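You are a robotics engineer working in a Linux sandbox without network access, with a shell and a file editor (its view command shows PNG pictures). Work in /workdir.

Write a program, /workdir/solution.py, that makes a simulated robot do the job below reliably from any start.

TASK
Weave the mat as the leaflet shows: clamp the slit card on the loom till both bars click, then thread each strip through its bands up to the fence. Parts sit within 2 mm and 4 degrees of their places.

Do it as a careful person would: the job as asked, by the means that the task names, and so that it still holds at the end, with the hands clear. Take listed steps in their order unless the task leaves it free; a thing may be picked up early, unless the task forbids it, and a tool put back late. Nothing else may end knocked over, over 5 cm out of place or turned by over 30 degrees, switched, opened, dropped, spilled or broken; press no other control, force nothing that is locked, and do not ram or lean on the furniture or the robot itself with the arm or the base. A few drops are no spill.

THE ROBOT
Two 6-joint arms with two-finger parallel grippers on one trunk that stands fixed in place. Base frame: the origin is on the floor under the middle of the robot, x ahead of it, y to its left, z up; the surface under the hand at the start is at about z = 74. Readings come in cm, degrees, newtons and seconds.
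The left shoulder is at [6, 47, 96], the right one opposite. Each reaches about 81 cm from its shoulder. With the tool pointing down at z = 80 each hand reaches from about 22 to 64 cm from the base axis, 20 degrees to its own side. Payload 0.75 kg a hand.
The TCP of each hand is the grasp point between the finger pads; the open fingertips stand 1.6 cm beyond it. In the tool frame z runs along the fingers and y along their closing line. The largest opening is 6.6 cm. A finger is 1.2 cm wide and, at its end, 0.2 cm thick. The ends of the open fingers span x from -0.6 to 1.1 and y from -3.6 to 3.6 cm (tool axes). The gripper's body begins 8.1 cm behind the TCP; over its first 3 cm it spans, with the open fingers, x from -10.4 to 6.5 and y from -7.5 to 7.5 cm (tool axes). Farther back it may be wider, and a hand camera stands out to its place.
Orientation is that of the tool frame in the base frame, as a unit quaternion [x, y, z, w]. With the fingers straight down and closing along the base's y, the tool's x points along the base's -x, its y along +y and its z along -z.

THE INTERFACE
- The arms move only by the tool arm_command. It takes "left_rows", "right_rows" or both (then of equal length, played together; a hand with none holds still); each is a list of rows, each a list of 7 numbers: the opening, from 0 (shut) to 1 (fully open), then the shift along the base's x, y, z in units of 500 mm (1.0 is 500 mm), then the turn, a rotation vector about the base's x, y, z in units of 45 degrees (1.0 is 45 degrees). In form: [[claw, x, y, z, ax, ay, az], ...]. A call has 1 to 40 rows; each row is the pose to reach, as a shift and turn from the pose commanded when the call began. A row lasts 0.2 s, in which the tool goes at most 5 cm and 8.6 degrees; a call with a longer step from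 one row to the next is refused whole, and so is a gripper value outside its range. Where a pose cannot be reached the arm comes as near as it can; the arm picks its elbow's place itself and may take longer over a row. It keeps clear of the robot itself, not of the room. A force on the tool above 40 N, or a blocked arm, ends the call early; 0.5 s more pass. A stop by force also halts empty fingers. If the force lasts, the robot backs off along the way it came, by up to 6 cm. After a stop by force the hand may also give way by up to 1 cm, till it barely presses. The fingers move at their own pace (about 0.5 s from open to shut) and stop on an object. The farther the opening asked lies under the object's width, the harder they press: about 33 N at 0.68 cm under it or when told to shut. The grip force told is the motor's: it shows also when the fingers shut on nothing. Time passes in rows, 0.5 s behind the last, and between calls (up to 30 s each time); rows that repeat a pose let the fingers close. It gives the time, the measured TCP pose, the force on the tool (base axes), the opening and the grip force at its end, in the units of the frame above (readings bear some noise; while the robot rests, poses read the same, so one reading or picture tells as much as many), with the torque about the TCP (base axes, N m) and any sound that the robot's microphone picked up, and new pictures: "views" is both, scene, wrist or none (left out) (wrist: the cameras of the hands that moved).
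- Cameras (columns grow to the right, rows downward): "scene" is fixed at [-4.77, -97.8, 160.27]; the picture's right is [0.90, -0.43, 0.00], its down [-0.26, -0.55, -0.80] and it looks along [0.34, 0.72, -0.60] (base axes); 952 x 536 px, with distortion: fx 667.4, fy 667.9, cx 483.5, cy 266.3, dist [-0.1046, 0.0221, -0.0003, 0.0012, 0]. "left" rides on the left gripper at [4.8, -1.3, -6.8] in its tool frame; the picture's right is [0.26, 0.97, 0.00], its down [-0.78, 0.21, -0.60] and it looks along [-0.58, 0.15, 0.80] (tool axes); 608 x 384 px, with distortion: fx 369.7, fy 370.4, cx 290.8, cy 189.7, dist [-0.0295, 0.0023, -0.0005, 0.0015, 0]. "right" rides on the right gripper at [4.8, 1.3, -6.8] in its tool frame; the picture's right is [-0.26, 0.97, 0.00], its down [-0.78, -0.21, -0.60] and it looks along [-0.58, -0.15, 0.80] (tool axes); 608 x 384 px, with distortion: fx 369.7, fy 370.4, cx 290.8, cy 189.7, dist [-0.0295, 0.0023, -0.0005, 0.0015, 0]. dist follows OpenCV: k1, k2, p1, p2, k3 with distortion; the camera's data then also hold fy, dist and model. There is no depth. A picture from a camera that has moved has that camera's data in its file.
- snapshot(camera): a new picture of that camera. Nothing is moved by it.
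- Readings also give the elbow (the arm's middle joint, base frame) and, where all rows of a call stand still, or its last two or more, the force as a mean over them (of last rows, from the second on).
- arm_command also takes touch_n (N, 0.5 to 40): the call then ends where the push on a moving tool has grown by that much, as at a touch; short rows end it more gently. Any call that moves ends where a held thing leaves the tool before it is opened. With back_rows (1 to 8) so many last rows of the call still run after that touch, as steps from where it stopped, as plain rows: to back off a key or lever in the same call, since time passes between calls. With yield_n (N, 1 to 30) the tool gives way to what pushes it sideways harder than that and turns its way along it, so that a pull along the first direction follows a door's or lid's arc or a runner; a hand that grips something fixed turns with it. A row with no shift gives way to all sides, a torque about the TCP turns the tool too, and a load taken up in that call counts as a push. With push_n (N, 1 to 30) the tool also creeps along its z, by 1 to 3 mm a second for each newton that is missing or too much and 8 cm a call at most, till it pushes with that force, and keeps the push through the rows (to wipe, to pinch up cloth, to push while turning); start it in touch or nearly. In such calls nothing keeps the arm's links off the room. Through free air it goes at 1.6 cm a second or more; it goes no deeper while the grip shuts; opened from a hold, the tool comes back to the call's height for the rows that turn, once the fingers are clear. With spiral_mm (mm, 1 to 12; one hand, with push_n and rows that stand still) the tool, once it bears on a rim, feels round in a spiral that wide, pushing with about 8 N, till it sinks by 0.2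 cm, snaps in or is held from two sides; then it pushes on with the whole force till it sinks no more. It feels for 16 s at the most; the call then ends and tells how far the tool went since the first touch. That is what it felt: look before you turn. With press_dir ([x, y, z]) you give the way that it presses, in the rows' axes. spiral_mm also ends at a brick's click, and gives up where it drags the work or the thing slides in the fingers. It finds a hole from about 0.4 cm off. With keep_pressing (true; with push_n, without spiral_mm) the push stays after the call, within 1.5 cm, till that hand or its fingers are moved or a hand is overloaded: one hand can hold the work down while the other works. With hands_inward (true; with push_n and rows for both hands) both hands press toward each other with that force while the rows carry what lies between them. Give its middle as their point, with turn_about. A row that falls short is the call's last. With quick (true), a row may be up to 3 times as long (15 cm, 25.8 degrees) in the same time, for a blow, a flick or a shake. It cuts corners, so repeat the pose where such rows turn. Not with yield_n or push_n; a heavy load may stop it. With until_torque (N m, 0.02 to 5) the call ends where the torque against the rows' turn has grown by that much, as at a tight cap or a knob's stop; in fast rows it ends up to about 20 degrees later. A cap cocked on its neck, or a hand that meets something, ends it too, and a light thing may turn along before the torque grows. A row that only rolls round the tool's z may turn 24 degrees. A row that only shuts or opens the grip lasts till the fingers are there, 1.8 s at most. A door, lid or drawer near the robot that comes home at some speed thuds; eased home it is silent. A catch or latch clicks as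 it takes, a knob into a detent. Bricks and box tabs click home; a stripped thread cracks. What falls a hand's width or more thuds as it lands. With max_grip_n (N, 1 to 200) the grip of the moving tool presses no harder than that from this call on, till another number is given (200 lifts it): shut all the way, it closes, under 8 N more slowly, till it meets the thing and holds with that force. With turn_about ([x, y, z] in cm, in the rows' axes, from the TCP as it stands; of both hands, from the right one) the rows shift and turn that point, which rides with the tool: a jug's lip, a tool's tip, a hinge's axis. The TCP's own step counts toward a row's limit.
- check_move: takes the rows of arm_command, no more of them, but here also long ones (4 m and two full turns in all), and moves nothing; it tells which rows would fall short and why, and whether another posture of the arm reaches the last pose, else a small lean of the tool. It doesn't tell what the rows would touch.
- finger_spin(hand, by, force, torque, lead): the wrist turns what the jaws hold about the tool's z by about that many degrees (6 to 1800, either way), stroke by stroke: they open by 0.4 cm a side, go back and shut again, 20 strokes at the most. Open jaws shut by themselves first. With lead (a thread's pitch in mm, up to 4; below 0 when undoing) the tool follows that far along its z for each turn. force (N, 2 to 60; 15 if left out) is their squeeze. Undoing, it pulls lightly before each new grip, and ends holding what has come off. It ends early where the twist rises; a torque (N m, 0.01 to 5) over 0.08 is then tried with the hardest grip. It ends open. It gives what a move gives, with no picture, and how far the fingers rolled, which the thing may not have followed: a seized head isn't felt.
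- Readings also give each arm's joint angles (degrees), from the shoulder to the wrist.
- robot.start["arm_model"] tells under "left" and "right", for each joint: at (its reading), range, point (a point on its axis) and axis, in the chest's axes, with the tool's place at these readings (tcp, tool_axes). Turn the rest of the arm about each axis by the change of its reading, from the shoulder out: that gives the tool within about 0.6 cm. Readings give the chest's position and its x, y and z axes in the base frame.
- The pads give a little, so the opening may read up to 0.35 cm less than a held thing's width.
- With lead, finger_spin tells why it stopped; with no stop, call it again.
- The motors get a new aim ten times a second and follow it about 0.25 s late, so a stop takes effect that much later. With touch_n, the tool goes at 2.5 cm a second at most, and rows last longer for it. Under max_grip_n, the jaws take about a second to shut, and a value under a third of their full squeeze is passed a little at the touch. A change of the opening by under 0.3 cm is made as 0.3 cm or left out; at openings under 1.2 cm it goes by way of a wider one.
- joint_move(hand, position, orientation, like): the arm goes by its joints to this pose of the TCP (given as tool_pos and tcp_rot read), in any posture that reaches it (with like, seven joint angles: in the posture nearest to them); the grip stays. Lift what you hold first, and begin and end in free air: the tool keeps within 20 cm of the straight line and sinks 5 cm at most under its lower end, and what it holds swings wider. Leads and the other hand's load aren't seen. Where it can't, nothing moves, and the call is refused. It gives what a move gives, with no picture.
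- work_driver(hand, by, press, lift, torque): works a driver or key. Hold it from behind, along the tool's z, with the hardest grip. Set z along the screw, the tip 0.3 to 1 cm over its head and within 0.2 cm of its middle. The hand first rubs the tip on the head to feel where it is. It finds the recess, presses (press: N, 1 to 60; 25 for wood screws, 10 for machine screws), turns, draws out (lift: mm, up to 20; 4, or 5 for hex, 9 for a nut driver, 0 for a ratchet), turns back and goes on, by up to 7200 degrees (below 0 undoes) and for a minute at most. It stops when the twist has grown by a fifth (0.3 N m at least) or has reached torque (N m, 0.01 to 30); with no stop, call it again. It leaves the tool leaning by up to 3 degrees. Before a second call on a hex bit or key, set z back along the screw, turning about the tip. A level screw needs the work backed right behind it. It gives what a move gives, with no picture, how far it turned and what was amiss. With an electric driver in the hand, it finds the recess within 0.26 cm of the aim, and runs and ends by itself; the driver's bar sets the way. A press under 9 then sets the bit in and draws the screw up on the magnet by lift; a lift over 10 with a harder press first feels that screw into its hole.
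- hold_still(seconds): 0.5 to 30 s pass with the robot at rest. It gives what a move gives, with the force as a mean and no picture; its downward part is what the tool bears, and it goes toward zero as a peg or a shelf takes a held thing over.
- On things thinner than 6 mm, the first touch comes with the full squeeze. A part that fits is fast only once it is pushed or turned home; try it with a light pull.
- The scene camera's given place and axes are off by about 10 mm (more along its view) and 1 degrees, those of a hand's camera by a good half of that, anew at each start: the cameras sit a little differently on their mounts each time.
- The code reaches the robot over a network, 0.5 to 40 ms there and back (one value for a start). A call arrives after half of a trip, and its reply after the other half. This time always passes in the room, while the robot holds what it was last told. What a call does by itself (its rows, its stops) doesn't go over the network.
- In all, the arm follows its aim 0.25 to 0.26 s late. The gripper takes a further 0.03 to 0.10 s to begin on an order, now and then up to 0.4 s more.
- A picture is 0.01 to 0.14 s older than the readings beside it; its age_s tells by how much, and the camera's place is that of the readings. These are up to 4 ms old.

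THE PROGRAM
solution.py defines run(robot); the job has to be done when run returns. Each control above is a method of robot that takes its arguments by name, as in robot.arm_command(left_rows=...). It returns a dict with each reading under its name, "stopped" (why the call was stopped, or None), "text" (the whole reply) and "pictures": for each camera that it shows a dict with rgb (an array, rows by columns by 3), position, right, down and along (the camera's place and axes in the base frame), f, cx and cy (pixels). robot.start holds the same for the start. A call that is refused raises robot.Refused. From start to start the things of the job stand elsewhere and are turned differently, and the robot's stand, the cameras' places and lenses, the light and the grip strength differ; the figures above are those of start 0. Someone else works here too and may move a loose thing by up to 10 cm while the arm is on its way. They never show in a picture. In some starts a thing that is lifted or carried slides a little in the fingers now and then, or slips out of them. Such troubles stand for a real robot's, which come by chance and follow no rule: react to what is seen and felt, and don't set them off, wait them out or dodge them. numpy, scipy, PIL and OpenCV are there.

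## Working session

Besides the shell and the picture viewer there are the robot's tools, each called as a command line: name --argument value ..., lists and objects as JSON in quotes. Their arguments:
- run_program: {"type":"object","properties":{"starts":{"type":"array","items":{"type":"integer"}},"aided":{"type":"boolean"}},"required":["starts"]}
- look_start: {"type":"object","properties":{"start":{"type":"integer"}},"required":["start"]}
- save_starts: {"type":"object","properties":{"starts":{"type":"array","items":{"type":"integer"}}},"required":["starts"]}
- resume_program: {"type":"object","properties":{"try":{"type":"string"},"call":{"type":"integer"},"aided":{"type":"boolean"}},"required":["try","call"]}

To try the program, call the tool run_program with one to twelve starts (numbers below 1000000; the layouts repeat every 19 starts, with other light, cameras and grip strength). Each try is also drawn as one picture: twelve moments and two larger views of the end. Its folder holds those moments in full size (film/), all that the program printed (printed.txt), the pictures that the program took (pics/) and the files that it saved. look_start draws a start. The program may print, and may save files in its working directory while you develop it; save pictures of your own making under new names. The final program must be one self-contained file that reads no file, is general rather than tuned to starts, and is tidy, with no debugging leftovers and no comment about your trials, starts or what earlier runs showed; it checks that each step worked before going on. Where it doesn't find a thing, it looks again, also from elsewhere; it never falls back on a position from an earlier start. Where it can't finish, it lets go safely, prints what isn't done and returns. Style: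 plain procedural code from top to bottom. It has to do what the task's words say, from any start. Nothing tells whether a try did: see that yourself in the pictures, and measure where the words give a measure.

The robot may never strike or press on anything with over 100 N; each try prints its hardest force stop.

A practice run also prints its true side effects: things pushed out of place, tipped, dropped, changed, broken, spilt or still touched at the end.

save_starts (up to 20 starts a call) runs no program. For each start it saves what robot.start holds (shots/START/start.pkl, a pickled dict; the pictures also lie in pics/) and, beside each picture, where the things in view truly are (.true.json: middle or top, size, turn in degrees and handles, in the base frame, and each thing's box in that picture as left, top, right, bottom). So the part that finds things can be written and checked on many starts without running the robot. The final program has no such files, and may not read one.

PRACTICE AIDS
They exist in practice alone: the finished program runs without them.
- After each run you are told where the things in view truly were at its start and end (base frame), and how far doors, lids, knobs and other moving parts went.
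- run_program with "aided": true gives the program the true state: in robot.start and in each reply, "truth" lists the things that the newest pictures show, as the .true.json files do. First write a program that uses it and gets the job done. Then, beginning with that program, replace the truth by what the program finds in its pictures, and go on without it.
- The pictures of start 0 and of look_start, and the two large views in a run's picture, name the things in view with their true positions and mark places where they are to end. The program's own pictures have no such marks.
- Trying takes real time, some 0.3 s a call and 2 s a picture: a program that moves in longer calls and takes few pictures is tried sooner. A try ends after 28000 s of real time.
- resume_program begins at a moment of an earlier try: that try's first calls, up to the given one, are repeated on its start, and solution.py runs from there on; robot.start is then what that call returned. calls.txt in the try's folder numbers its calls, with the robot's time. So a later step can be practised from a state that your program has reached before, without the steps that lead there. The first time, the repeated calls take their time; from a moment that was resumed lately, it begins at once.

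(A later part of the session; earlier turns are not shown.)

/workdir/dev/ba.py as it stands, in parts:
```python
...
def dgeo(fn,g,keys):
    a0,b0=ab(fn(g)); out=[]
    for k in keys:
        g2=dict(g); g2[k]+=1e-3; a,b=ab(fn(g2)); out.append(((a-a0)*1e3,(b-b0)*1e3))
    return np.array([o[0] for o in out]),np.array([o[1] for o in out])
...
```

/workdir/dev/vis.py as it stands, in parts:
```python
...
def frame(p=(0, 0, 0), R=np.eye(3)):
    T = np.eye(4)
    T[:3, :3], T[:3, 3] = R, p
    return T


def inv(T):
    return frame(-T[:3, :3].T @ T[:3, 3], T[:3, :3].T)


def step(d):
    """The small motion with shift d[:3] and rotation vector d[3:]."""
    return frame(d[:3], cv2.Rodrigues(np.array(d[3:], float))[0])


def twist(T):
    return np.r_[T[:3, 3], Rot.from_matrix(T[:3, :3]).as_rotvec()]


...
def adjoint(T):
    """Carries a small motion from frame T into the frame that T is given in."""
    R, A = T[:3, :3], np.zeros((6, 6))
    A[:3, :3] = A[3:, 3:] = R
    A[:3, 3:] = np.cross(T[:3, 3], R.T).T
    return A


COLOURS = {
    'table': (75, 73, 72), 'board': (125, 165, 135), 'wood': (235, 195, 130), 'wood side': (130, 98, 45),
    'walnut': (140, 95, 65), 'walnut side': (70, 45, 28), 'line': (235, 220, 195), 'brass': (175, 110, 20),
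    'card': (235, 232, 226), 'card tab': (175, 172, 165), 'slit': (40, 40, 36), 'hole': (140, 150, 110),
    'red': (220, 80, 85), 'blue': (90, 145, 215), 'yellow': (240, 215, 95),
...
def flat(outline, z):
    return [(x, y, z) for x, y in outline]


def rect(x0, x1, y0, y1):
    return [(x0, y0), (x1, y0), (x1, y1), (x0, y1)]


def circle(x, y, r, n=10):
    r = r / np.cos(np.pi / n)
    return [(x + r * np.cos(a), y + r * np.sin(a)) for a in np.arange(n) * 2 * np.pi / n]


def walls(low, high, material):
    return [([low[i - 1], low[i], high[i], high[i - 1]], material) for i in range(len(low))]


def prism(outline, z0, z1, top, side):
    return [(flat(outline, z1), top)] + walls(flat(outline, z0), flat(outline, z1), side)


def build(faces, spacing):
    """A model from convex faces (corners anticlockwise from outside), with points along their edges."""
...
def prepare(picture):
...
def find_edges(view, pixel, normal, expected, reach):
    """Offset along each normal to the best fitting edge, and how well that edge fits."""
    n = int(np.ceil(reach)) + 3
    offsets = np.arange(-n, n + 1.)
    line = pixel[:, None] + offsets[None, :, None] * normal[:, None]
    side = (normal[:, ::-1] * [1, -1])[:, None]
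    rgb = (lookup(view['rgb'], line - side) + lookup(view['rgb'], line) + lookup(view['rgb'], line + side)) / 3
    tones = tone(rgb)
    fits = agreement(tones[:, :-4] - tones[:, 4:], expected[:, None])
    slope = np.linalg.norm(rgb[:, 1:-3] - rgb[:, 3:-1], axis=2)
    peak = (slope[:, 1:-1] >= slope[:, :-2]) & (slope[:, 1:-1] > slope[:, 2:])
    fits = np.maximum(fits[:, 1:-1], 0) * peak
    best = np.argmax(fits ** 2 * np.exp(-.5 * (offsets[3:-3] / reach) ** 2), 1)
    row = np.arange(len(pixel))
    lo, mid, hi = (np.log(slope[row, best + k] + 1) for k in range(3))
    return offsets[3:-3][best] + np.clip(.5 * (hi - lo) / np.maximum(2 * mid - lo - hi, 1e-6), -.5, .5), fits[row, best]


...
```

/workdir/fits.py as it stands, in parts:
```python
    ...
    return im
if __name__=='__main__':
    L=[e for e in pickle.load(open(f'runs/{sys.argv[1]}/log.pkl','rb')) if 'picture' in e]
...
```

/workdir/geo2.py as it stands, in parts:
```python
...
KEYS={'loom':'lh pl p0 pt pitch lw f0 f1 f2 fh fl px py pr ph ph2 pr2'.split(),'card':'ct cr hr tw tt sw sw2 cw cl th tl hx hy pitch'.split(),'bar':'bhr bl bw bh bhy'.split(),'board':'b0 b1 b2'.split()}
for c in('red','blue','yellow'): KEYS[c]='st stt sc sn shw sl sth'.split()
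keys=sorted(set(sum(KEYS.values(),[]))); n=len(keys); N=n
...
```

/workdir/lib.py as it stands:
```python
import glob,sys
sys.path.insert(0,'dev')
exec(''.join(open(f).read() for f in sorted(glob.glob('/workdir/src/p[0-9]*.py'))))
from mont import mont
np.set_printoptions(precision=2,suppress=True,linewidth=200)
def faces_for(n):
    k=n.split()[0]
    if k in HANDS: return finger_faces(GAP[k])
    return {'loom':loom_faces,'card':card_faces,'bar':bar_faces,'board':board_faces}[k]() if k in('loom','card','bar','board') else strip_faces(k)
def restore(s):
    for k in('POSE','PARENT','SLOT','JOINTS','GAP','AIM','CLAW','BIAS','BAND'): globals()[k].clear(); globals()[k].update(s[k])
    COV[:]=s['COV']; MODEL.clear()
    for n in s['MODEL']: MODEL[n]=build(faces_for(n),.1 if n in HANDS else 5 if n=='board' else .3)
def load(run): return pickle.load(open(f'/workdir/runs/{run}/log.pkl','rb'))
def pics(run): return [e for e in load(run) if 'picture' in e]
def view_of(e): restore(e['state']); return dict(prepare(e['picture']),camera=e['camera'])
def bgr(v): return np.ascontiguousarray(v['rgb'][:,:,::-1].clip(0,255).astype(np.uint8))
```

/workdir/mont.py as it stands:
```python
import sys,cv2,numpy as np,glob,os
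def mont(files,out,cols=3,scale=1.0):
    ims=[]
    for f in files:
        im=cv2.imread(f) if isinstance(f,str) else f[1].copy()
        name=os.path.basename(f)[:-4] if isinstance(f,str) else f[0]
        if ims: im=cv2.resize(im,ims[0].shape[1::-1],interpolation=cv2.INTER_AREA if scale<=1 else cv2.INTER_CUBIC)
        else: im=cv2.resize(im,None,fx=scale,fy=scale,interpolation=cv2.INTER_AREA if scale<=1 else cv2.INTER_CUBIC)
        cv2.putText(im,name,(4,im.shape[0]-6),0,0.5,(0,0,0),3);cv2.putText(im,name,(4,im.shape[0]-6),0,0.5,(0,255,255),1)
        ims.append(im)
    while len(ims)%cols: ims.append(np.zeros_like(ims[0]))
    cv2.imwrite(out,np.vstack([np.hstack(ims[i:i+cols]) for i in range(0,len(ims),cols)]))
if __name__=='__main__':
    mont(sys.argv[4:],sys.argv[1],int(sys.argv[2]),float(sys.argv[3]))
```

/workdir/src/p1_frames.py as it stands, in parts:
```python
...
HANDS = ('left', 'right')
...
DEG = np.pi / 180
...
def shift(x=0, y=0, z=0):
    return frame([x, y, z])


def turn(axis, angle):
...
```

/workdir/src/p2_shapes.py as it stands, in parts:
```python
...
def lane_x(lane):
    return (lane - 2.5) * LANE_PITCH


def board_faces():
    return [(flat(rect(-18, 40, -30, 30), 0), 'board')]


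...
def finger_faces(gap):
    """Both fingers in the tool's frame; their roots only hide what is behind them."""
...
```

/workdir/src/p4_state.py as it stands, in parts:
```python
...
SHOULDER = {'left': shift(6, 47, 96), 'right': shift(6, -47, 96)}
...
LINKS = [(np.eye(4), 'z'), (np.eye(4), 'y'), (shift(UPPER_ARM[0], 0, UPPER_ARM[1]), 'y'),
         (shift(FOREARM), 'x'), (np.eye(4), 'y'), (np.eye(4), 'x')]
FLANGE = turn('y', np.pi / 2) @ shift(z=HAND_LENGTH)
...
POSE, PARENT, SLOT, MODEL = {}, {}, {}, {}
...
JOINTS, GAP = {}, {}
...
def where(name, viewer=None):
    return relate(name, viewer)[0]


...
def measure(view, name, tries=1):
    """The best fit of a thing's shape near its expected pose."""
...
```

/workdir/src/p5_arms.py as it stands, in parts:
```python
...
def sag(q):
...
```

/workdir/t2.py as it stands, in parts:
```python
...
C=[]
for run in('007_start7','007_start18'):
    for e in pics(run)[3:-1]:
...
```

View /workdir/my/a.png

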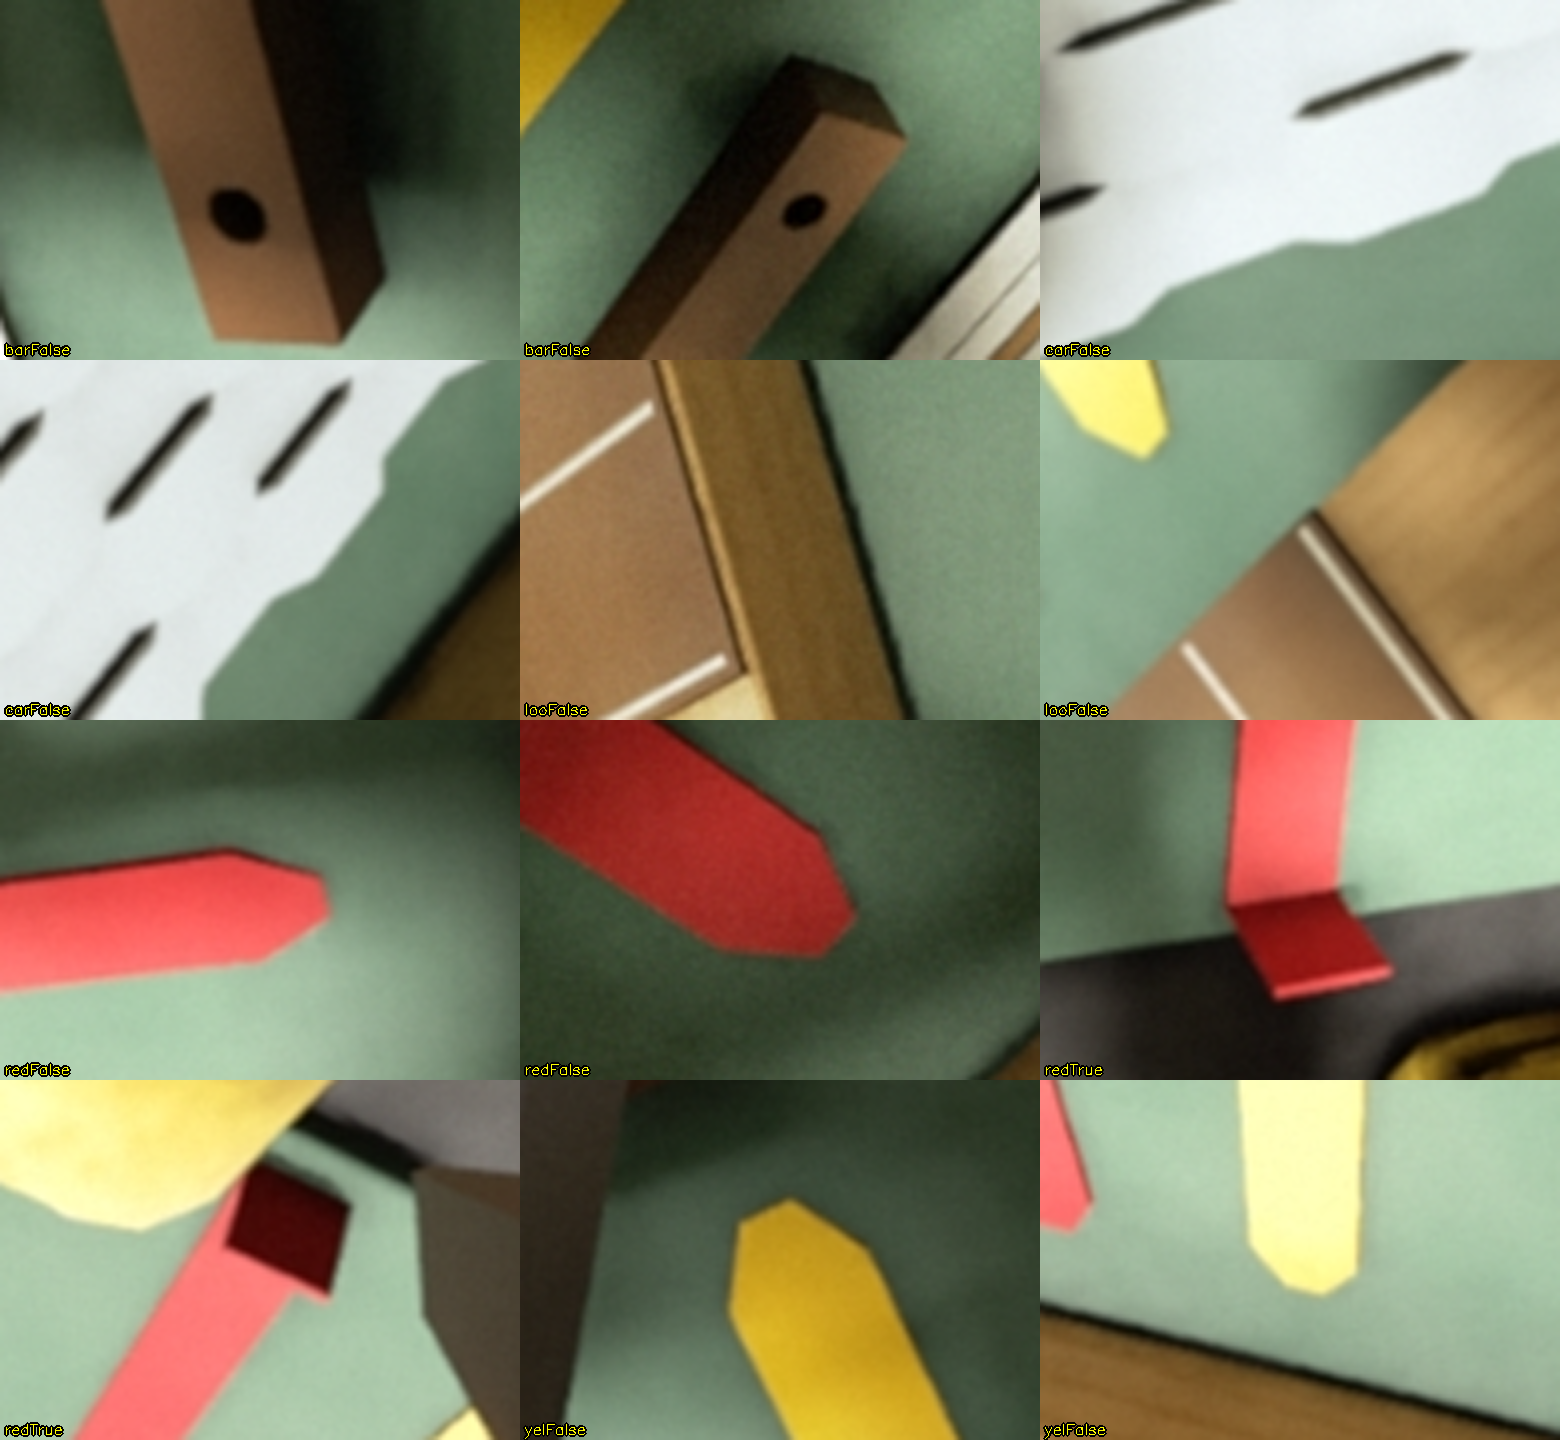

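```bash
cd /workdir; export OPENBLAS_NUM_THREADS=2; cat > geo3.py <<'E'
from lib import *
import vis, ba
G=dict(lx=12.,l0=10.5,l1=9.5,lh=2.8,lg=2.4,pl=7.4,p1=10.4,p0=7.13,pt=.18,lw=.08,la=10.25,lb=7.3,f0=7.13,f1=8.26,f2=9.37,fh=.91,fl=7.4,px=8.6,py=5.,pr=.25,ph=1.07,ph2=1.27,pr2=.125,
 ct=.07,cr=.49,hr=.325,hx=8.6,hy=5.,tw=1.6,tt=.12,sw=.9,s0=.07,s1=.42,sx=1.2,cw=7.,cw2=7.,cl=11.2,tl=11.2,th=2.,cz=0.,bhr=.32,bl=6.6,bw=.8,bh=1.4,bz=0.02,bhy=5.,st=.05,stt=.12,sc=.94,sn=.3,shw=.85,sl=8.2,sth=2.)
def F(k,g):
    if k=='loom':
        o=rect(-g['lx'],g['lx'],-g['l0'],g['l1']); f=prism(o,-g['lg'],0,'wood','wood side')+walls(flat(o,-3),flat(o,-g['lg']),'unknown')
        f+=prism(rect(-g['pl'],g['pl'],-g['p1'],-g['p0']),0,g['pt'],'walnut','walnut')+prism(rect(-g['fl'],g['fl'],g['f0'],g['f1']),0,g['pt'],'walnut','walnut')+prism(rect(-g['fl'],g['fl'],g['f1'],g['f2']),0,g['fh'],'walnut','walnut side')
        f+=[(flat(rect(i*2.4-g['lw'],i*2.4+g['lw'],-g['la'],-g['lb']),g['pt']+.005),'line') for i in range(-3,4)]
        for x,y in rect(-g['px'],g['px'],-g['py'],g['py']):
            a,b,c=flat(circle(x,y,g['pr']),0),flat(circle(x,y,g['pr']),g['ph']),flat(circle(x,y,g['pr2']),g['ph2']); f+=walls(a,b,'brass')+walls(b,c,'brass')+[(c,'brass')]
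        return [(np.array(p)+[0,0,g['lh']],m) for p,m in f]
    if k=='card':
        lo,hi=g['ct'],g['cr']; f=[(flat(rect(-g['cl'],g['cl'],-g['cw'],g['cw']),lo),'card')]
        f+=[(flat(circle(x,y,g['hr']),lo+.005),'hole') for x,y in rect(-g['hx'],g['hx'],-g['hy'],g['hy'])]
        for x in(-g['tl'],g['tl']-g['tt']): f+=prism(rect(x,x+g['tt'],-g['tw'],g['tw']),0,g['th'],'card tab','card tab')
        for lane in range(6):
            x=lane_x(lane); w=g['sw']; mid=(g['s0']+g['s1'])/2
            mouth=[(x-g['sx'],mid),(x-w,g['s0']),(x+w,g['s0']),(x+g['sx'],mid),(x+w,g['s1']),(x-w,g['s1'])]
            prof=[(x+w-2.4,lo),(x-w,hi),(x+w,hi),(x+2.4-w,lo)]
            for b in range(1-lane%2,7,2):
                y0,y1=(b-3.5)*g['cw2']/3.5,(b-2.5)*g['cw2']/3.5
                f+=[([(a,y0,za),(c,y0,zc),(c,y1,zc),(a,y1,za)],'card') for (a,za),(c,zc) in zip(prof,prof[1:])]
                f+=[([(u,y0,z) for u,z in mouth],'slit'),([(u,y1,z) for u,z in mouth[::-1]],'slit')]
        return f
    if k=='bar': return prism(rect(-g['bw'],g['bw'],-g['bl'],g['bl']),g['bz'],g['bh'],'walnut','walnut side')+[(flat(circle(0,y,g['bhr']),g['bh']+.005),'slit') for y in(-g['bhy'],g['bhy'])]
    w,l=g['shw'],g['sl']
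    return [(flat([(-w,-l),(w,-l),(w,l-g['sc']),(g['sn'],l),(-g['sn'],l),(-w,l-g['sc'])],g['st']),k)]+prism(rect(-w,w,-l,-l+g['stt']),0,g['sth'],k+' tab',k+' tab')
KEYS={'loom':'lx l0 l1 lh pl p1 p0 pt lw la lb f0 f1 f2 fh fl px py pr ph ph2 pr2'.split(),'card':'ct cr hr hx hy tw sw s0 s1 sx cw cw2 cl tl th'.split(),'bar':'bhr bl bw bh bhy bz'.split()}
for c in('red','blue','yellow'): KEYS[c]='sc sn shw sl sth'.split()
if __name__=='__main__':
  if sys.argv[1]=='new':
    D=[]
    for run in('007_start7','007_start18','007_start1','007_start9'):
        P=[]; E=pics(run)
        for e,nx in zip(E[3:-1],E[4:]):
            restore(nx['state']); JOINTS.update(e['state']['JOINTS']); h=e['camera'].split()[0]
            P.append(dict(h=h,pic=e['picture'],C=where(e['camera']),q=JOINTS[h],n=e['n'],seen=[f['name'] for f in e['fits'] if f['seen']]))
        restore(E[3]['state']); M={h:POSE[h+' camera'] for h in HANDS}; O0={n:where(n) for n in MODEL}; restore(E[-1]['state'])
        O={}
        for n in MODEL:
            if n in HANDS+('board',) or (run=='007_start9' and n=='red 1'): continue
            T=where(n); O[n]=shift(T[0,3],T[1,3],74.9)@turn('z',np.arctan2(T[1,0],T[0,0]))
        D.append(dict(run=run,P=[p for p in P if p['seen']],O=O,M=M,board=O0['board'],O0=O0))
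    g=dict(G)
  else: D,g=pickle.load(open('dev/D2.pkl','rb'))
  keys=sorted(set(sum(KEYS.values(),[]))); n=len(keys); N=n
  for d in D: d['oi']=N; N+=3*len(d['O']); d['ci']=N; N+=6*len(d['P']); d['ki']=N; N+=10
  for reach in eval(sys.argv[2]):
    H=np.zeros((N,N)); b=np.zeros(N); H[range(n),range(n)]+=100; i=np.arange(n,N); H[i,i]+=10
    mod={k:vis.build(F(k,g),.3) for k in KEYS}; DG={k:ba.dgeo(lambda g:F(k,g),g,KEYS[k]) for k in KEYS}
    fg=vis.build(finger_faces(6.6),1); bd=vis.build(board_faces(),5); stat={k:[] for k in KEYS}
    for d in D:
        for pi,p in enumerate(d['P']):
            v=prepare(p['pic']); Ci=inv(p['C']); sc=[(mod[k.split()[0]],Ci@T) for k,T in d['O'].items()]; p['H']=np.zeros((6,6))
            for oi,name in enumerate(d['O']):
                k=name.split()[0]
                if name not in p['seen']: continue
                try: m=ba.measure(v,*sc[oi],sc[:oi]+sc[oi+1:]+[(fg,inv(d['M'][p['h']])),(bd,Ci@d['board'])],reach,DG[k])
                except ValueError: m=None
                if m is None: continue
                stat[k]+=list(abs(m['off'])); Jc=-m['J']@adjoint(inv(sc[oi][1])); u=m['pixel']-v['K'][:2,2]; rad=np.sum(u*m['normal'],1)
                Jk=np.c_[rad/100,m['normal'],rad*np.sum(u*u,1)/370**2/100,m['exp'][:,0]]
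                J=np.c_[m['Jg'],m['J'][:,[0,1,5]]*(k!='loom'),Jc,Jk*('k' in sys.argv)]
                idx=np.r_[[keys.index(x) for x in KEYS[k]],d['oi']+3*oi+np.arange(3),d['ci']+6*pi+np.arange(6),d['ki']+5*(p['h']=='right')+np.arange(5)]
                H[np.ix_(idx,idx)]+=J.T@(J*m['w'][:,None]); b[idx]+=J.T@(m['w']*m['off']); p['H']+=Jc.T@(Jc*m['w'][:,None])
    x=np.linalg.solve(H,b)*1.3
    for k,y in zip(keys,x): g[k]+=y
    for d in D:
        for oi,o in enumerate(d['O']): y=x[d['oi']+3*oi:][:3]; d['O'][o]=d['O'][o]@step([y[0],y[1],0,0,0,y[2]])
        for pi,p in enumerate(d['P']): p['C']=p['C']@step(x[d['ci']+6*pi:][:6])
        if 'k' in sys.argv: print(x[d['ki']:][:10])
    print({k:(round(float(np.median(s)),2),round(float(np.mean(np.array(s)<1)),2)) for k,s in stat.items()})
  for k in('loom','card','bar','red'): print({x:round(float(g[x]),3) for x in KEYS[k]})
  if 'k' not in sys.argv: pickle.dump((D,g),open('dev/D2.pkl','wb'))
  for d in D[:2]: print([(T[:2,3]-d['O0'][k][:2,3]).round(2).tolist() for k,T in d['O'].items()])
E
time python3 geo3.py new "[5,5,4,3,3,2,2,2]"; python3 geo3.py old "[3]" k
```

```text
{'loom': (0.9, 0.55), 'card': (0.57, 0.76), 'bar': (0.52, 0.83), 'red': (0.31, 0.91), 'blue': (0.47, 0.84), 'yellow': (0.5, 0.86)}
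{'loom': (0.36, 0.8), 'card': (0.34, 0.89), 'bar': (0.2, 0.92), 'red': (0.28, 0.93), 'blue': (0.41, 0.85), 'yellow': (0.26, 0.89)}
{'loom': (0.33, 0.81), 'card': (0.27, 0.91), 'bar': (0.15, 0.93), 'red': (0.27, 0.94), 'blue': (0.42, 0.85), 'yellow': (0.25, 0.89)}
{'loom': (0.32, 0.82), 'card': (0.25, 0.93), 'bar': (0.14, 0.93), 'red': (0.26, 0.93), 'blue': (0.39, 0.85), 'yellow': (0.22, 0.9)}
{'loom': (0.31, 0.81), 'card': (0.24, 0.93), 'bar': (0.13, 0.93), 'red': (0.24, 0.92), 'blue': (0.35, 0.85), 'yellow': (0.2, 0.91)}
{'loom': (0.31, 0.82), 'card': (0.24, 0.93), 'bar': (0.13, 0.93), 'red': (0.23, 0.92), 'blue': (0.33, 0.86), 'yellow': (0.18, 0.92)}
{'loom': (0.3, 0.81), 'card': (0.23, 0.93), 'bar': (0.13, 0.93), 'red': (0.21, 0.91), 'blue': (0.27, 0.87), 'yellow': (0.15, 0.93)}
{'loom': (0.3, 0.82), 'card': (0.23, 0.93), 'bar': (0.13, 0.93), 'red': (0.2, 0.91), 'blue': (0.24, 0.88), 'yellow': (0.14, 0.94)}
{'lx': 11.982, 'l0': 10.543, 'l1': 9.499, 'lh': 2.623, 'pl': 7.402, 'p1': 10.485, 'p0': 7.148, 'pt': 0.221, 'lw': 0.092, 'la': 10.411, 'lb': 7.225, 'f0': 7.149, 'f1': 8.248, 'f2': 9.366, 'fh': 0.916, 'fl': 7.371, 'px': 8.603, 'py': 5.008, 'pr': 0.245, 'ph': 1.089, 'ph2': 1.278, 'pr2': 0.129}
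{'ct': 0.036, 'cr': 0.46, 'hr': 0.326, 'hx': 8.603, 'hy': 5.01, 'tw': 1.6, 'sw': 0.989, 's0': -0.413, 's1': 0.386, 'sx': 1.618, 'cw': 7.027, 'cw2': 7.028, 'cl': 11.207, 'tl': 11.208, 'th': 1.924}
{'bhr': 0.313, 'bl': 6.585, 'bw': 0.808, 'bh': 1.235, 'bhy': 5.007, 'bz': -0.083}
{'sc': 0.9, 'sn': 0.304, 'shw': 0.845, 'sl': 8.2, 'sth': 1.893}
[[-0.02, 0.01], [-0.03, -0.0], [-0.03, -0.01], [-0.02, -0.02], [-0.02, -0.01], [-0.05, -0.0], [-0.02, 0.01], [0.04, 0.01], [0.01, -0.02], [-0.02, -0.01]]
[[-0.02, 0.02], [-0.0, 0.01], [-0.01, 0.01], [0.01, 0.01], [-0.0, 0.02], [0.0, -0.0], [-0.01, 0.02], [0.0, 0.02], [0.03, -0.01], [-0.02, 0.01]]
[ 0.01 -0.56 -0.22  0.05  0.11 -0.03 -0.23  0.01 -0.09  0.4 ]
[ 0.09 -0.19 -0.17  0.06  0.24 -0.08 -0.42 -0.03 -0.13  0.33]
[-0.09 -0.19 -0.19  0.01  0.19 -0.06 -0.22 -0.01 -0.13  0.35]
[-0.02 -0.56  0.11 -0.04  0.22 -0.06 -0.13  0.01 -0.19  0.34]
{'loom': (0.3, 0.81), 'card': (0.23, 0.93), 'bar': (0.13, 0.93), 'red': (0.19, 0.9), 'blue': (0.23, 0.85), 'yellow': (0.14, 0.92)}
{'lx': 11.969, 'l0': 10.53, 'l1': 9.482, 'lh': 2.636, 'pl': 7.412, 'p1': 10.487, 'p0': 7.126, 'pt': 0.216, 'lw': 0.078, 'la': 10.392, 'lb': 7.231, 'f0': 7.13, 'f1': 8.244, 'f2': 9.359, 'fh': 0.94, 'fl': 7.375, 'px': 8.6, 'py': 5.004, 'pr': 0.252, 'ph': 1.086, 'ph2': 1.282, 'pr2': 0.133}
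{'ct': 0.053, 'cr': 0.466, 'hr': 0.336, 'hx': 8.599, 'hy': 5.008, 'tw': 1.596, 'sw': 1.007, 's0': -0.434, 's1': 0.435, 'sx': 1.664, 'cw': 7.014, 'cw2': 7.02, 'cl': 11.19, 'tl': 11.199, 'th': 1.935}
{'bhr': 0.325, 'bl': 6.587, 'bw': 0.8, 'bh': 1.274, 'bhy': 5.005, 'bz': -0.128}
{'sc': 0.903, 'sn': 0.304, 'shw': 0.847, 'sl': 8.194, 'sth': 1.898}
[[-0.02, -0.0], [-0.03, 0.01], [-0.02, 0.0], [-0.02, -0.01], [-0.02, 0.0], [-0.03, 0.0], [-0.02, 0.01], [0.02, -0.0], [0.0, -0.01], [-0.02, -0.01]]
[[-0.02, 0.01], [-0.0, 0.03], [-0.01, 0.02], [0.01, 0.01], [0.0, 0.03], [0.0, 0.01], [-0.01, 0.03], [-0.01, 0.02], [0.02, 0.0], [-0.02, 0.01]]
real	2m4.220s
user	3m56.026s
sys	0m1.322s
```

```bash
cd /workdir; export OPENBLAS_NUM_THREADS=2; python3 - <<'E'
s=open('geo3.py').read()
s=s.replace("mouth=[(x-g['sx'],mid),(x-w,g['s0']),(x+w,g['s0']),(x+g['sx'],mid),(x+w,g['s1']),(x-w,g['s1'])]","mouth=[(x-g['sx'],lo),(x+g['sx'],lo),(x+g['s0'],g['s1']),(x-g['s0'],g['s1'])]")
s=s.replace("'bhr bl bw bh bhy bz'","'bhr bl bw bhy'").replace("'sc sn shw sl sth'","'sc sn shw sl sth st'")
s=s.replace("""    return [(flat([(-w,-l),(w,-l),(w,l-g['sc']),(g['sn'],l),(-g['sn'],l),(-w,l-g['sc'])],g['st']),k)]+""","""    return prism([(-w,-l),(w,-l),(w,l-g['sc']),(g['sn'],l),(-g['sn'],l),(-w,l-g['sc'])],g['sb'],g['st'],k,k)+""").replace("sth st'","sth st sb'")
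s=s.replace("  else: D,g=pickle.load(open('dev/D2.pkl','rb'))\n","""  else: D,g=pickle.load(open('dev/D2.pkl','rb'))
  if 'sb' not in g:
    for k in 'lh ct cr s1 th sth st'.split(): g[k]+=.14
    g.update(bz=0,bh=1.4,sb=.1,s0=.95,sx=1.4,tt=.15,stt=.15)
    for d in D:
        for p in d['P']: p['C']=shift(z=.14)@p['C']
""")
open('geo3.py','w').write(s)
s=open('dev/vis.py').read()
s=s.replace("    slope = np.linalg.norm(rgb[:, 1:-3] - rgb[:, 3:-1], axis=2)\n","    light = rgb ** 1.6 / 25\n    slope = np.linalg.norm(light[:, 1:-3] - light[:, 3:-1], axis=2)\n")
open('dev/vis.py','w').write(s)
E
python3 geo3.py old "[4,3,3,3,2,2,2,2]" | tail -8; python3 geo3.py old "[3]" k | head -4
cat > am4.py <<'E'
from lib import *
from scipy.optimize import least_squares
D,g=pickle.load(open('dev/D2.pkl','rb'))
def model(q,x,mode,sg):
    qq=q+x[:6]+('grav' in mode)*x[18:24]*sg+('gain' in mode)*x[24:30]*q+('sin' in mode)*(x[30:36]*np.sin(q)+x[36:42]*np.cos(q))
    T=step(x[6:12])
    for i,((link,axis),a) in enumerate(zip(LINKS,qq)):
        if 'len' in mode and i in(2,3): link=frame(link[:3,3]*(1+x[40+i]))
        T=T@link@turn(axis,a)
    return T@FLANGE@step(x[12:18])
SG=np.r_[[.05]*6,1,1,1,.02,.02,1e-4,.15,.15,.15,.01,.01,1e-4,[1]*6,[.02]*6,[.02]*12,.02,.02]
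for mode in sys.argv[1:]:
  print(mode)
  for d in D:
    for h in HANDS:
        P=[p for p in d['P'] if p['h']==h]; Mi=inv(d['M'][h]); A=adjoint(d['M'][h]); S=[sag(p['q']) for p in P]
        Cs=[A@np.linalg.inv(p['H']+1e-3*np.eye(6))@A.T for p in P]
        W=[np.linalg.cholesky(np.linalg.inv(c+np.diag([.025]*3+[.001]*3)**2)).T for c in Cs]
        def res(x): return np.array([w@twist(inv(SHOULDER[h]@model(p['q'],x,mode,s))@p['C']@Mi) for p,w,s in zip(P,W,S)])
        s=least_squares(lambda x:np.r_[res(x*SG).ravel(),x],np.zeros(44),loss='soft_l1',f_scale=2,max_nfev=10); x=s.x*SG
        print(' ',d['run'][4:],h[0],len(P),'chi %.2f'%(1.48*np.median(abs(res(x)))),'cost %d'%s.cost,(x[:6]/DEG).round(1),x[6:9],x[9:11]/DEG,'tool',x[12:15],x[15:17]/DEG,x[18:23] if 'grav' in mode else '',x[24:30]*100 if 'gain' in mode else '',x[42:]*100 if 'len' in mode else '',x[30:42]/DEG if 'sin' in mode else '')
E
OPENBLAS_NUM_THREADS=1 python3 am4.py base grav gain len
```

```text
{'loom': (0.29, 0.82), 'card': (0.28, 0.9), 'bar': (0.14, 0.95), 'red': (0.2, 0.95), 'blue': (0.3, 0.89), 'yellow': (0.24, 0.89)}
{'loom': (0.29, 0.82), 'card': (0.28, 0.9), 'bar': (0.14, 0.95), 'red': (0.2, 0.95), 'blue': (0.29, 0.89), 'yellow': (0.24, 0.89)}
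{'lx': 11.973, 'l0': 10.562, 'l1': 9.481, 'lh': 2.761, 'pl': 7.406, 'p1': 10.476, 'p0': 7.138, 'pt': 0.215, 'lw': 0.088, 'la': 10.398, 'lb': 7.224, 'f0': 7.139, 'f1': 8.247, 'f2': 9.361, 'fh': 0.933, 'fl': 7.378, 'px': 8.604, 'py': 5.006, 'pr': 0.256, 'ph': 1.091, 'ph2': 1.296, 'pr2': 0.127}
{'ct': 0.151, 'cr': 0.602, 'hr': 0.337, 'hx': 8.611, 'hy': 5.009, 'tw': 1.586, 'sw': 0.92, 's0': 0.938, 's1': 0.56, 'sx': 1.595, 'cw': 7.013, 'cw2': 7.018, 'cl': 11.208, 'tl': 11.21, 'th': 2.043}
{'bhr': 0.335, 'bl': 6.589, 'bw': 0.796, 'bhy': 5.005}
{'sc': 0.881, 'sn': 0.29, 'shw': 0.828, 'sl': 8.186, 'sth': 2.046, 'st': 0.201, 'sb': 0.08}
[[-0.01, 0.0], [-0.02, -0.01], [-0.02, -0.02], [-0.01, -0.04], [-0.02, -0.02], [-0.02, -0.03], [-0.02, -0.01], [0.03, -0.01], [-0.0, -0.02], [-0.02, -0.01]]
[[-0.01, 0.01], [-0.0, -0.01], [0.0, -0.02], [0.01, -0.03], [-0.0, -0.02], [-0.0, -0.03], [-0.01, -0.01], [0.01, 0.02], [0.02, -0.02], [-0.02, 0.01]]
[ 0.01 -0.47 -0.11  0.04 -0.11  0.01 -0.15  0.05 -0.06  0.23]
[ 0.14 -0.14 -0.06 -0.02 -0.04 -0.05 -0.57 -0.08 -0.18  0.14]
[-0.09 -0.12 -0.21  0.09 -0.02 -0.05 -0.33 -0.   -0.05  0.13]
[ 0.04 -0.4   0.21 -0.04 -0.01 -0.07 -0.15  0.08 -0.14  0.18]
base
  start7 l 39 chi 0.72 cost 64 [-0.4 -0.3 -0.1  1.4  0.7 -0.3] [ 0.15 -0.2   0.  ] [0.29 0.21] tool [-0.05  0.01  0.02] [ 0.11 -0.1 ]    
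  start7 r 39 chi 0.93 cost 97 [ 0.   0.4  0.1  0.2  1.7 -1.8] [ 0.61 -0.03  0.04] [-0.04 -0.46] tool [-0.07  0.01  0.01] [-0.07 -0.07]    
  start18 l 38 chi 1.12 cost 116 [ 0.  -0.5  0.4  0.   0.2 -2.5] [ 0.26 -0.02  0.04] [0.14 0.23] tool [-0.05  0.   -0.03] [ 0.03 -0.08]    
  start18 r 39 chi 0.91 cost 103 [-1.1  0.3  0.1  4.1  0.2  0.1] [ 0.16 -0.48  0.04] [ 0.36 -0.43] tool [-0.07  0.02  0.03] [-0.  -0.1]    
  start1 l 38 chi 0.77 cost 91 [-0.7 -0.3 -0.   2.2  2.3 -2.5] [ 0.65 -0.2   0.  ] [0.41 0.25] tool [-0.05  0.01  0.01] [ 0.11 -0.27]    
  start1 r 38 chi 0.93 cost 135 [ 0.3 -0.1 -0.2 -0.8 -0.6  2.3] [-0.28 -0.03  0.04] [-0.09  0.19] tool [-0.07 -0.01  0.04] [-0.05 -0.13]    
  start9 l 39 chi 0.70 cost 69 [ 0.7  0.  -0.1 -2.4  0.1  3.2] [ 0.04  0.24 -0.05] [-0.17 -0.08] tool [-0.07 -0.   -0.03] [ 0.12 -0.16]    
  start9 r 39 chi 1.12 cost 171 [-0.7 -0.  -0.2  2.1  2.5 -1.1] [ 0.69 -0.22  0.02] [0.2 0.2] tool [-0.04 -0.    0.  ] [-0.05  0.02]    
grav
  start7 l 39 chi 0.75 cost 62 [-0.4 -0.3  0.   1.4  0.8 -0.3] [ 0.14 -0.2  -0.01] [0.3  0.22] tool [-0.05  0.01  0.02] [ 0.1 -0.1] [-0.    0.03 -0.29 -0.05 -0.1 ]   
  start7 r 39 chi 0.92 cost 95 [ 0.   0.3  0.1  0.2  1.7 -1.8] [ 0.63 -0.02  0.01] [-0.06 -0.44] tool [-0.07  0.01  0.01] [-0.07 -0.08] [-0.    0.05  0.05  0.   -0.1 ]   
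  start18 l 38 chi 1.11 cost 110 [ 0.  -0.6  0.6  0.   0.2 -2.5] [ 0.26 -0.01  0.03] [0.13 0.22] tool [-0.05  0.   -0.03] [ 0.02 -0.09] [ 0.    0.08 -0.26  0.17 -0.14]   
  start18 r 39 chi 0.92 cost 101 [-1.1  0.3  0.1  4.1  0.2  0.1] [ 0.16 -0.48  0.06] [ 0.39 -0.46] tool [-0.07  0.02  0.05] [-0.   -0.09] [-0.    0.01  0.06  0.16  0.11]   
  start1 l 38 chi 0.73 cost 88 [-0.7 -0.1 -0.3  2.2  2.2 -2.5] [ 0.64 -0.19  0.04] [0.4  0.25] tool [-0.05  0.    0.01] [ 0.11 -0.28] [ 0.   -0.13  0.43 -0.06 -0.27]   
  start1 r 38 chi 0.95 cost 130 [ 0.3 -0.5 -0.1 -0.8 -0.5  2.3] [-0.23  0.02 -0.07] [-0.18  0.3 ] tool [-0.07 -0.01 -0.01] [-0.05 -0.15] [ 0.    0.11  0.11 -0.16 -0.34]   
  start9 l 39 chi 0.72 cost 69 [ 0.7  0.  -0.  -2.4  0.2  3.2] [ 0.04  0.24 -0.07] [-0.16 -0.07] tool [-0.07 -0.   -0.05] [ 0.12 -0.17] [ 0.    0.01 -0.13 -0.06 -0.09]   
  start9 r 39 chi 1.07 cost 170 [-0.7  0.  -0.2  2.1  2.5 -1.2] [ 0.69 -0.22  0.02] [0.19 0.2 ] tool [-0.04 -0.    0.  ] [-0.05  0.02] [-0.   -0.03  0.02  0.03  0.  ]   
gain
  start7 l 39 chi 0.71 cost 60 [-0.4 -0.3 -0.2  1.4  0.7 -0.3] [ 0.13 -0.19  0.01] [0.29 0.21] tool [-0.05  0.01  0.03] [ 0.11 -0.1 ]  [-0.01  0.17  0.17  0.01  0.11 -0.01]  
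  start7 r 39 chi 0.92 cost 93 [ 0.   0.4  0.1  0.2  1.7 -1.8] [ 0.62 -0.03  0.04] [-0.04 -0.46] tool [-0.07  0.01  0.02] [-0.08 -0.07]  [-0.05 -0.02 -0.06 -0.02  0.03 -0.02]  
  start18 l 38 chi 0.97 cost 102 [-0.  -0.3  0.3  0.   0.2 -2.5] [0.22 0.04 0.11] [0.04 0.17] tool [-0.05  0.01  0.  ] [ 0.03 -0.07]  [-0.06  0.13  0.12 -0.15 -0.02 -0.  ]  
  start18 r 39 chi 0.91 cost 98 [-1.1  0.4  0.1  4.1  0.3  0.1] [ 0.14 -0.49  0.07] [ 0.36 -0.44] tool [-0.06  0.02  0.04] [ 0.  -0.1]  [-0.1  -0.16 -0.13 -0.06 -0.16 -0.03]  
  start1 l 38 chi 0.75 cost 89 [-0.7 -0.2 -0.   2.2  2.3 -2.5] [ 0.64 -0.2   0.02] [0.37 0.21] tool [-0.05  0.01  0.02] [ 0.11 -0.26]  [ 0.04 -0.14 -0.06 -0.02 -0.02  0.  ]  
  start1 r 38 chi 0.93 cost 126 [ 0.3 -0.5  0.  -0.8 -0.6  2.3] [-0.22  0.03 -0.08] [-0.17  0.28] tool [-0.07 -0.01  0.  ] [-0.05 -0.13]  [ 0.    0.15 -0.07  0.06  0.03 -0.03]  
  start9 l 39 chi 0.75 cost 67 [ 0.6  0.1 -0.2 -2.4  0.1  3.2] [ 0.01  0.26 -0.03] [-0.14 -0.06] tool [-0.07 -0.   -0.05] [ 0.12 -0.17]  [-0.12  0.01  0.08  0.01  0.07  0.01]  
  start9 r 39 chi 1.20 cost 187 [-0.6  0.2 -0.3  2.2  2.3 -1.2] [ 0.61 -0.2   0.07] [0.18 0.22] tool [-0.03 -0.01 -0.  ] [-0.04  0.02]  [-0.36 -0.16  0.   -0.01  0.23 -0.01]  
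len
  start7 l 39 chi 0.71 cost 62 [-0.4 -0.2 -0.1  1.4  0.7 -0.3] [ 0.12 -0.18 -0.  ] [0.26 0.18] tool [-0.06  0.01  0.04] [ 0.11 -0.09]   [0.1  0.09] 
  start7 r 39 chi 0.90 cost 94 [ 0.   0.4  0.1  0.2  1.7 -1.8] [0.64 0.   0.04] [-0.06 -0.44] tool [-0.07  0.01  0.01] [-0.07 -0.07]   [-0.07 -0.14] 
  start18 l 38 chi 1.10 cost 113 [ 0.  -0.6  0.5  0.   0.2 -2.5] [ 0.24  0.01 -0.03] [0.12 0.22] tool [-0.05  0.   -0.03] [ 0.03 -0.08]   [ 0.2  -0.03] 
  start18 r 39 chi 0.90 cost 100 [-1.1  0.3  0.1  4.1  0.2  0.1] [ 0.19 -0.44  0.05] [ 0.34 -0.42] tool [-0.06  0.02  0.01] [ 0.  -0.1]   [-0.15 -0.11] 
  start1 l 38 chi 0.78 cost 91 [-0.7 -0.3 -0.   2.2  2.3 -2.5] [ 0.65 -0.21  0.  ] [0.41 0.25] tool [-0.05  0.01  0.01] [ 0.11 -0.26]   [-0.   -0.02] 
  start1 r 38 chi 0.94 cost 127 [ 0.3 -0.3 -0.1 -0.8 -0.6  2.3] [-0.2   0.06 -0.06] [-0.17  0.27] tool [-0.06 -0.01  0.  ] [-0.04 -0.14]   [-0.03 -0.31] 
  start9 l 39 chi 0.72 cost 69 [ 0.7  0.  -0.1 -2.4  0.1  3.2] [ 0.05  0.23 -0.07] [-0.16 -0.07] tool [-0.07 -0.   -0.04] [ 0.12 -0.16]   [ 0.01 -0.03] 
  start9 r 39 chi 1.08 cost 171 [-0.7  0.  -0.2  2.1  2.5 -1.2] [ 0.69 -0.2   0.04] [0.2 0.2] tool [-0.04 -0.    0.  ] [-0.05  0.02]   [-0.12  0.  ] 
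```

```bash
cd /workdir && ls && wc -l src/*.py
```

```text
am1.py
am2.py
am3.py
am4.py
build.sh
crop.py
dev
fake.py
fing.py
fing2.py
fing3.py
fing4.py
fing5.py
fits.py
geo1.py
geo2.py
geo3.py
lib.py
m1.py
m2.py
mont.py
my
pics
runs
shots
show_truth.py
solution.py
src
start0
t1.py
t2.py
   23 src/p0_debug.py
   66 src/p1_frames.py
  117 src/p2_shapes.py
  162 src/p3_edges.py
  131 src/p4_state.py
  146 src/p5_arms.py
  146 src/p6_plan.py
   32 src/x4.py
    5 src/x5.py
   17 src/x6.py
   46 src/x_common.py
   77 src/x_common2.py
  968 total
```

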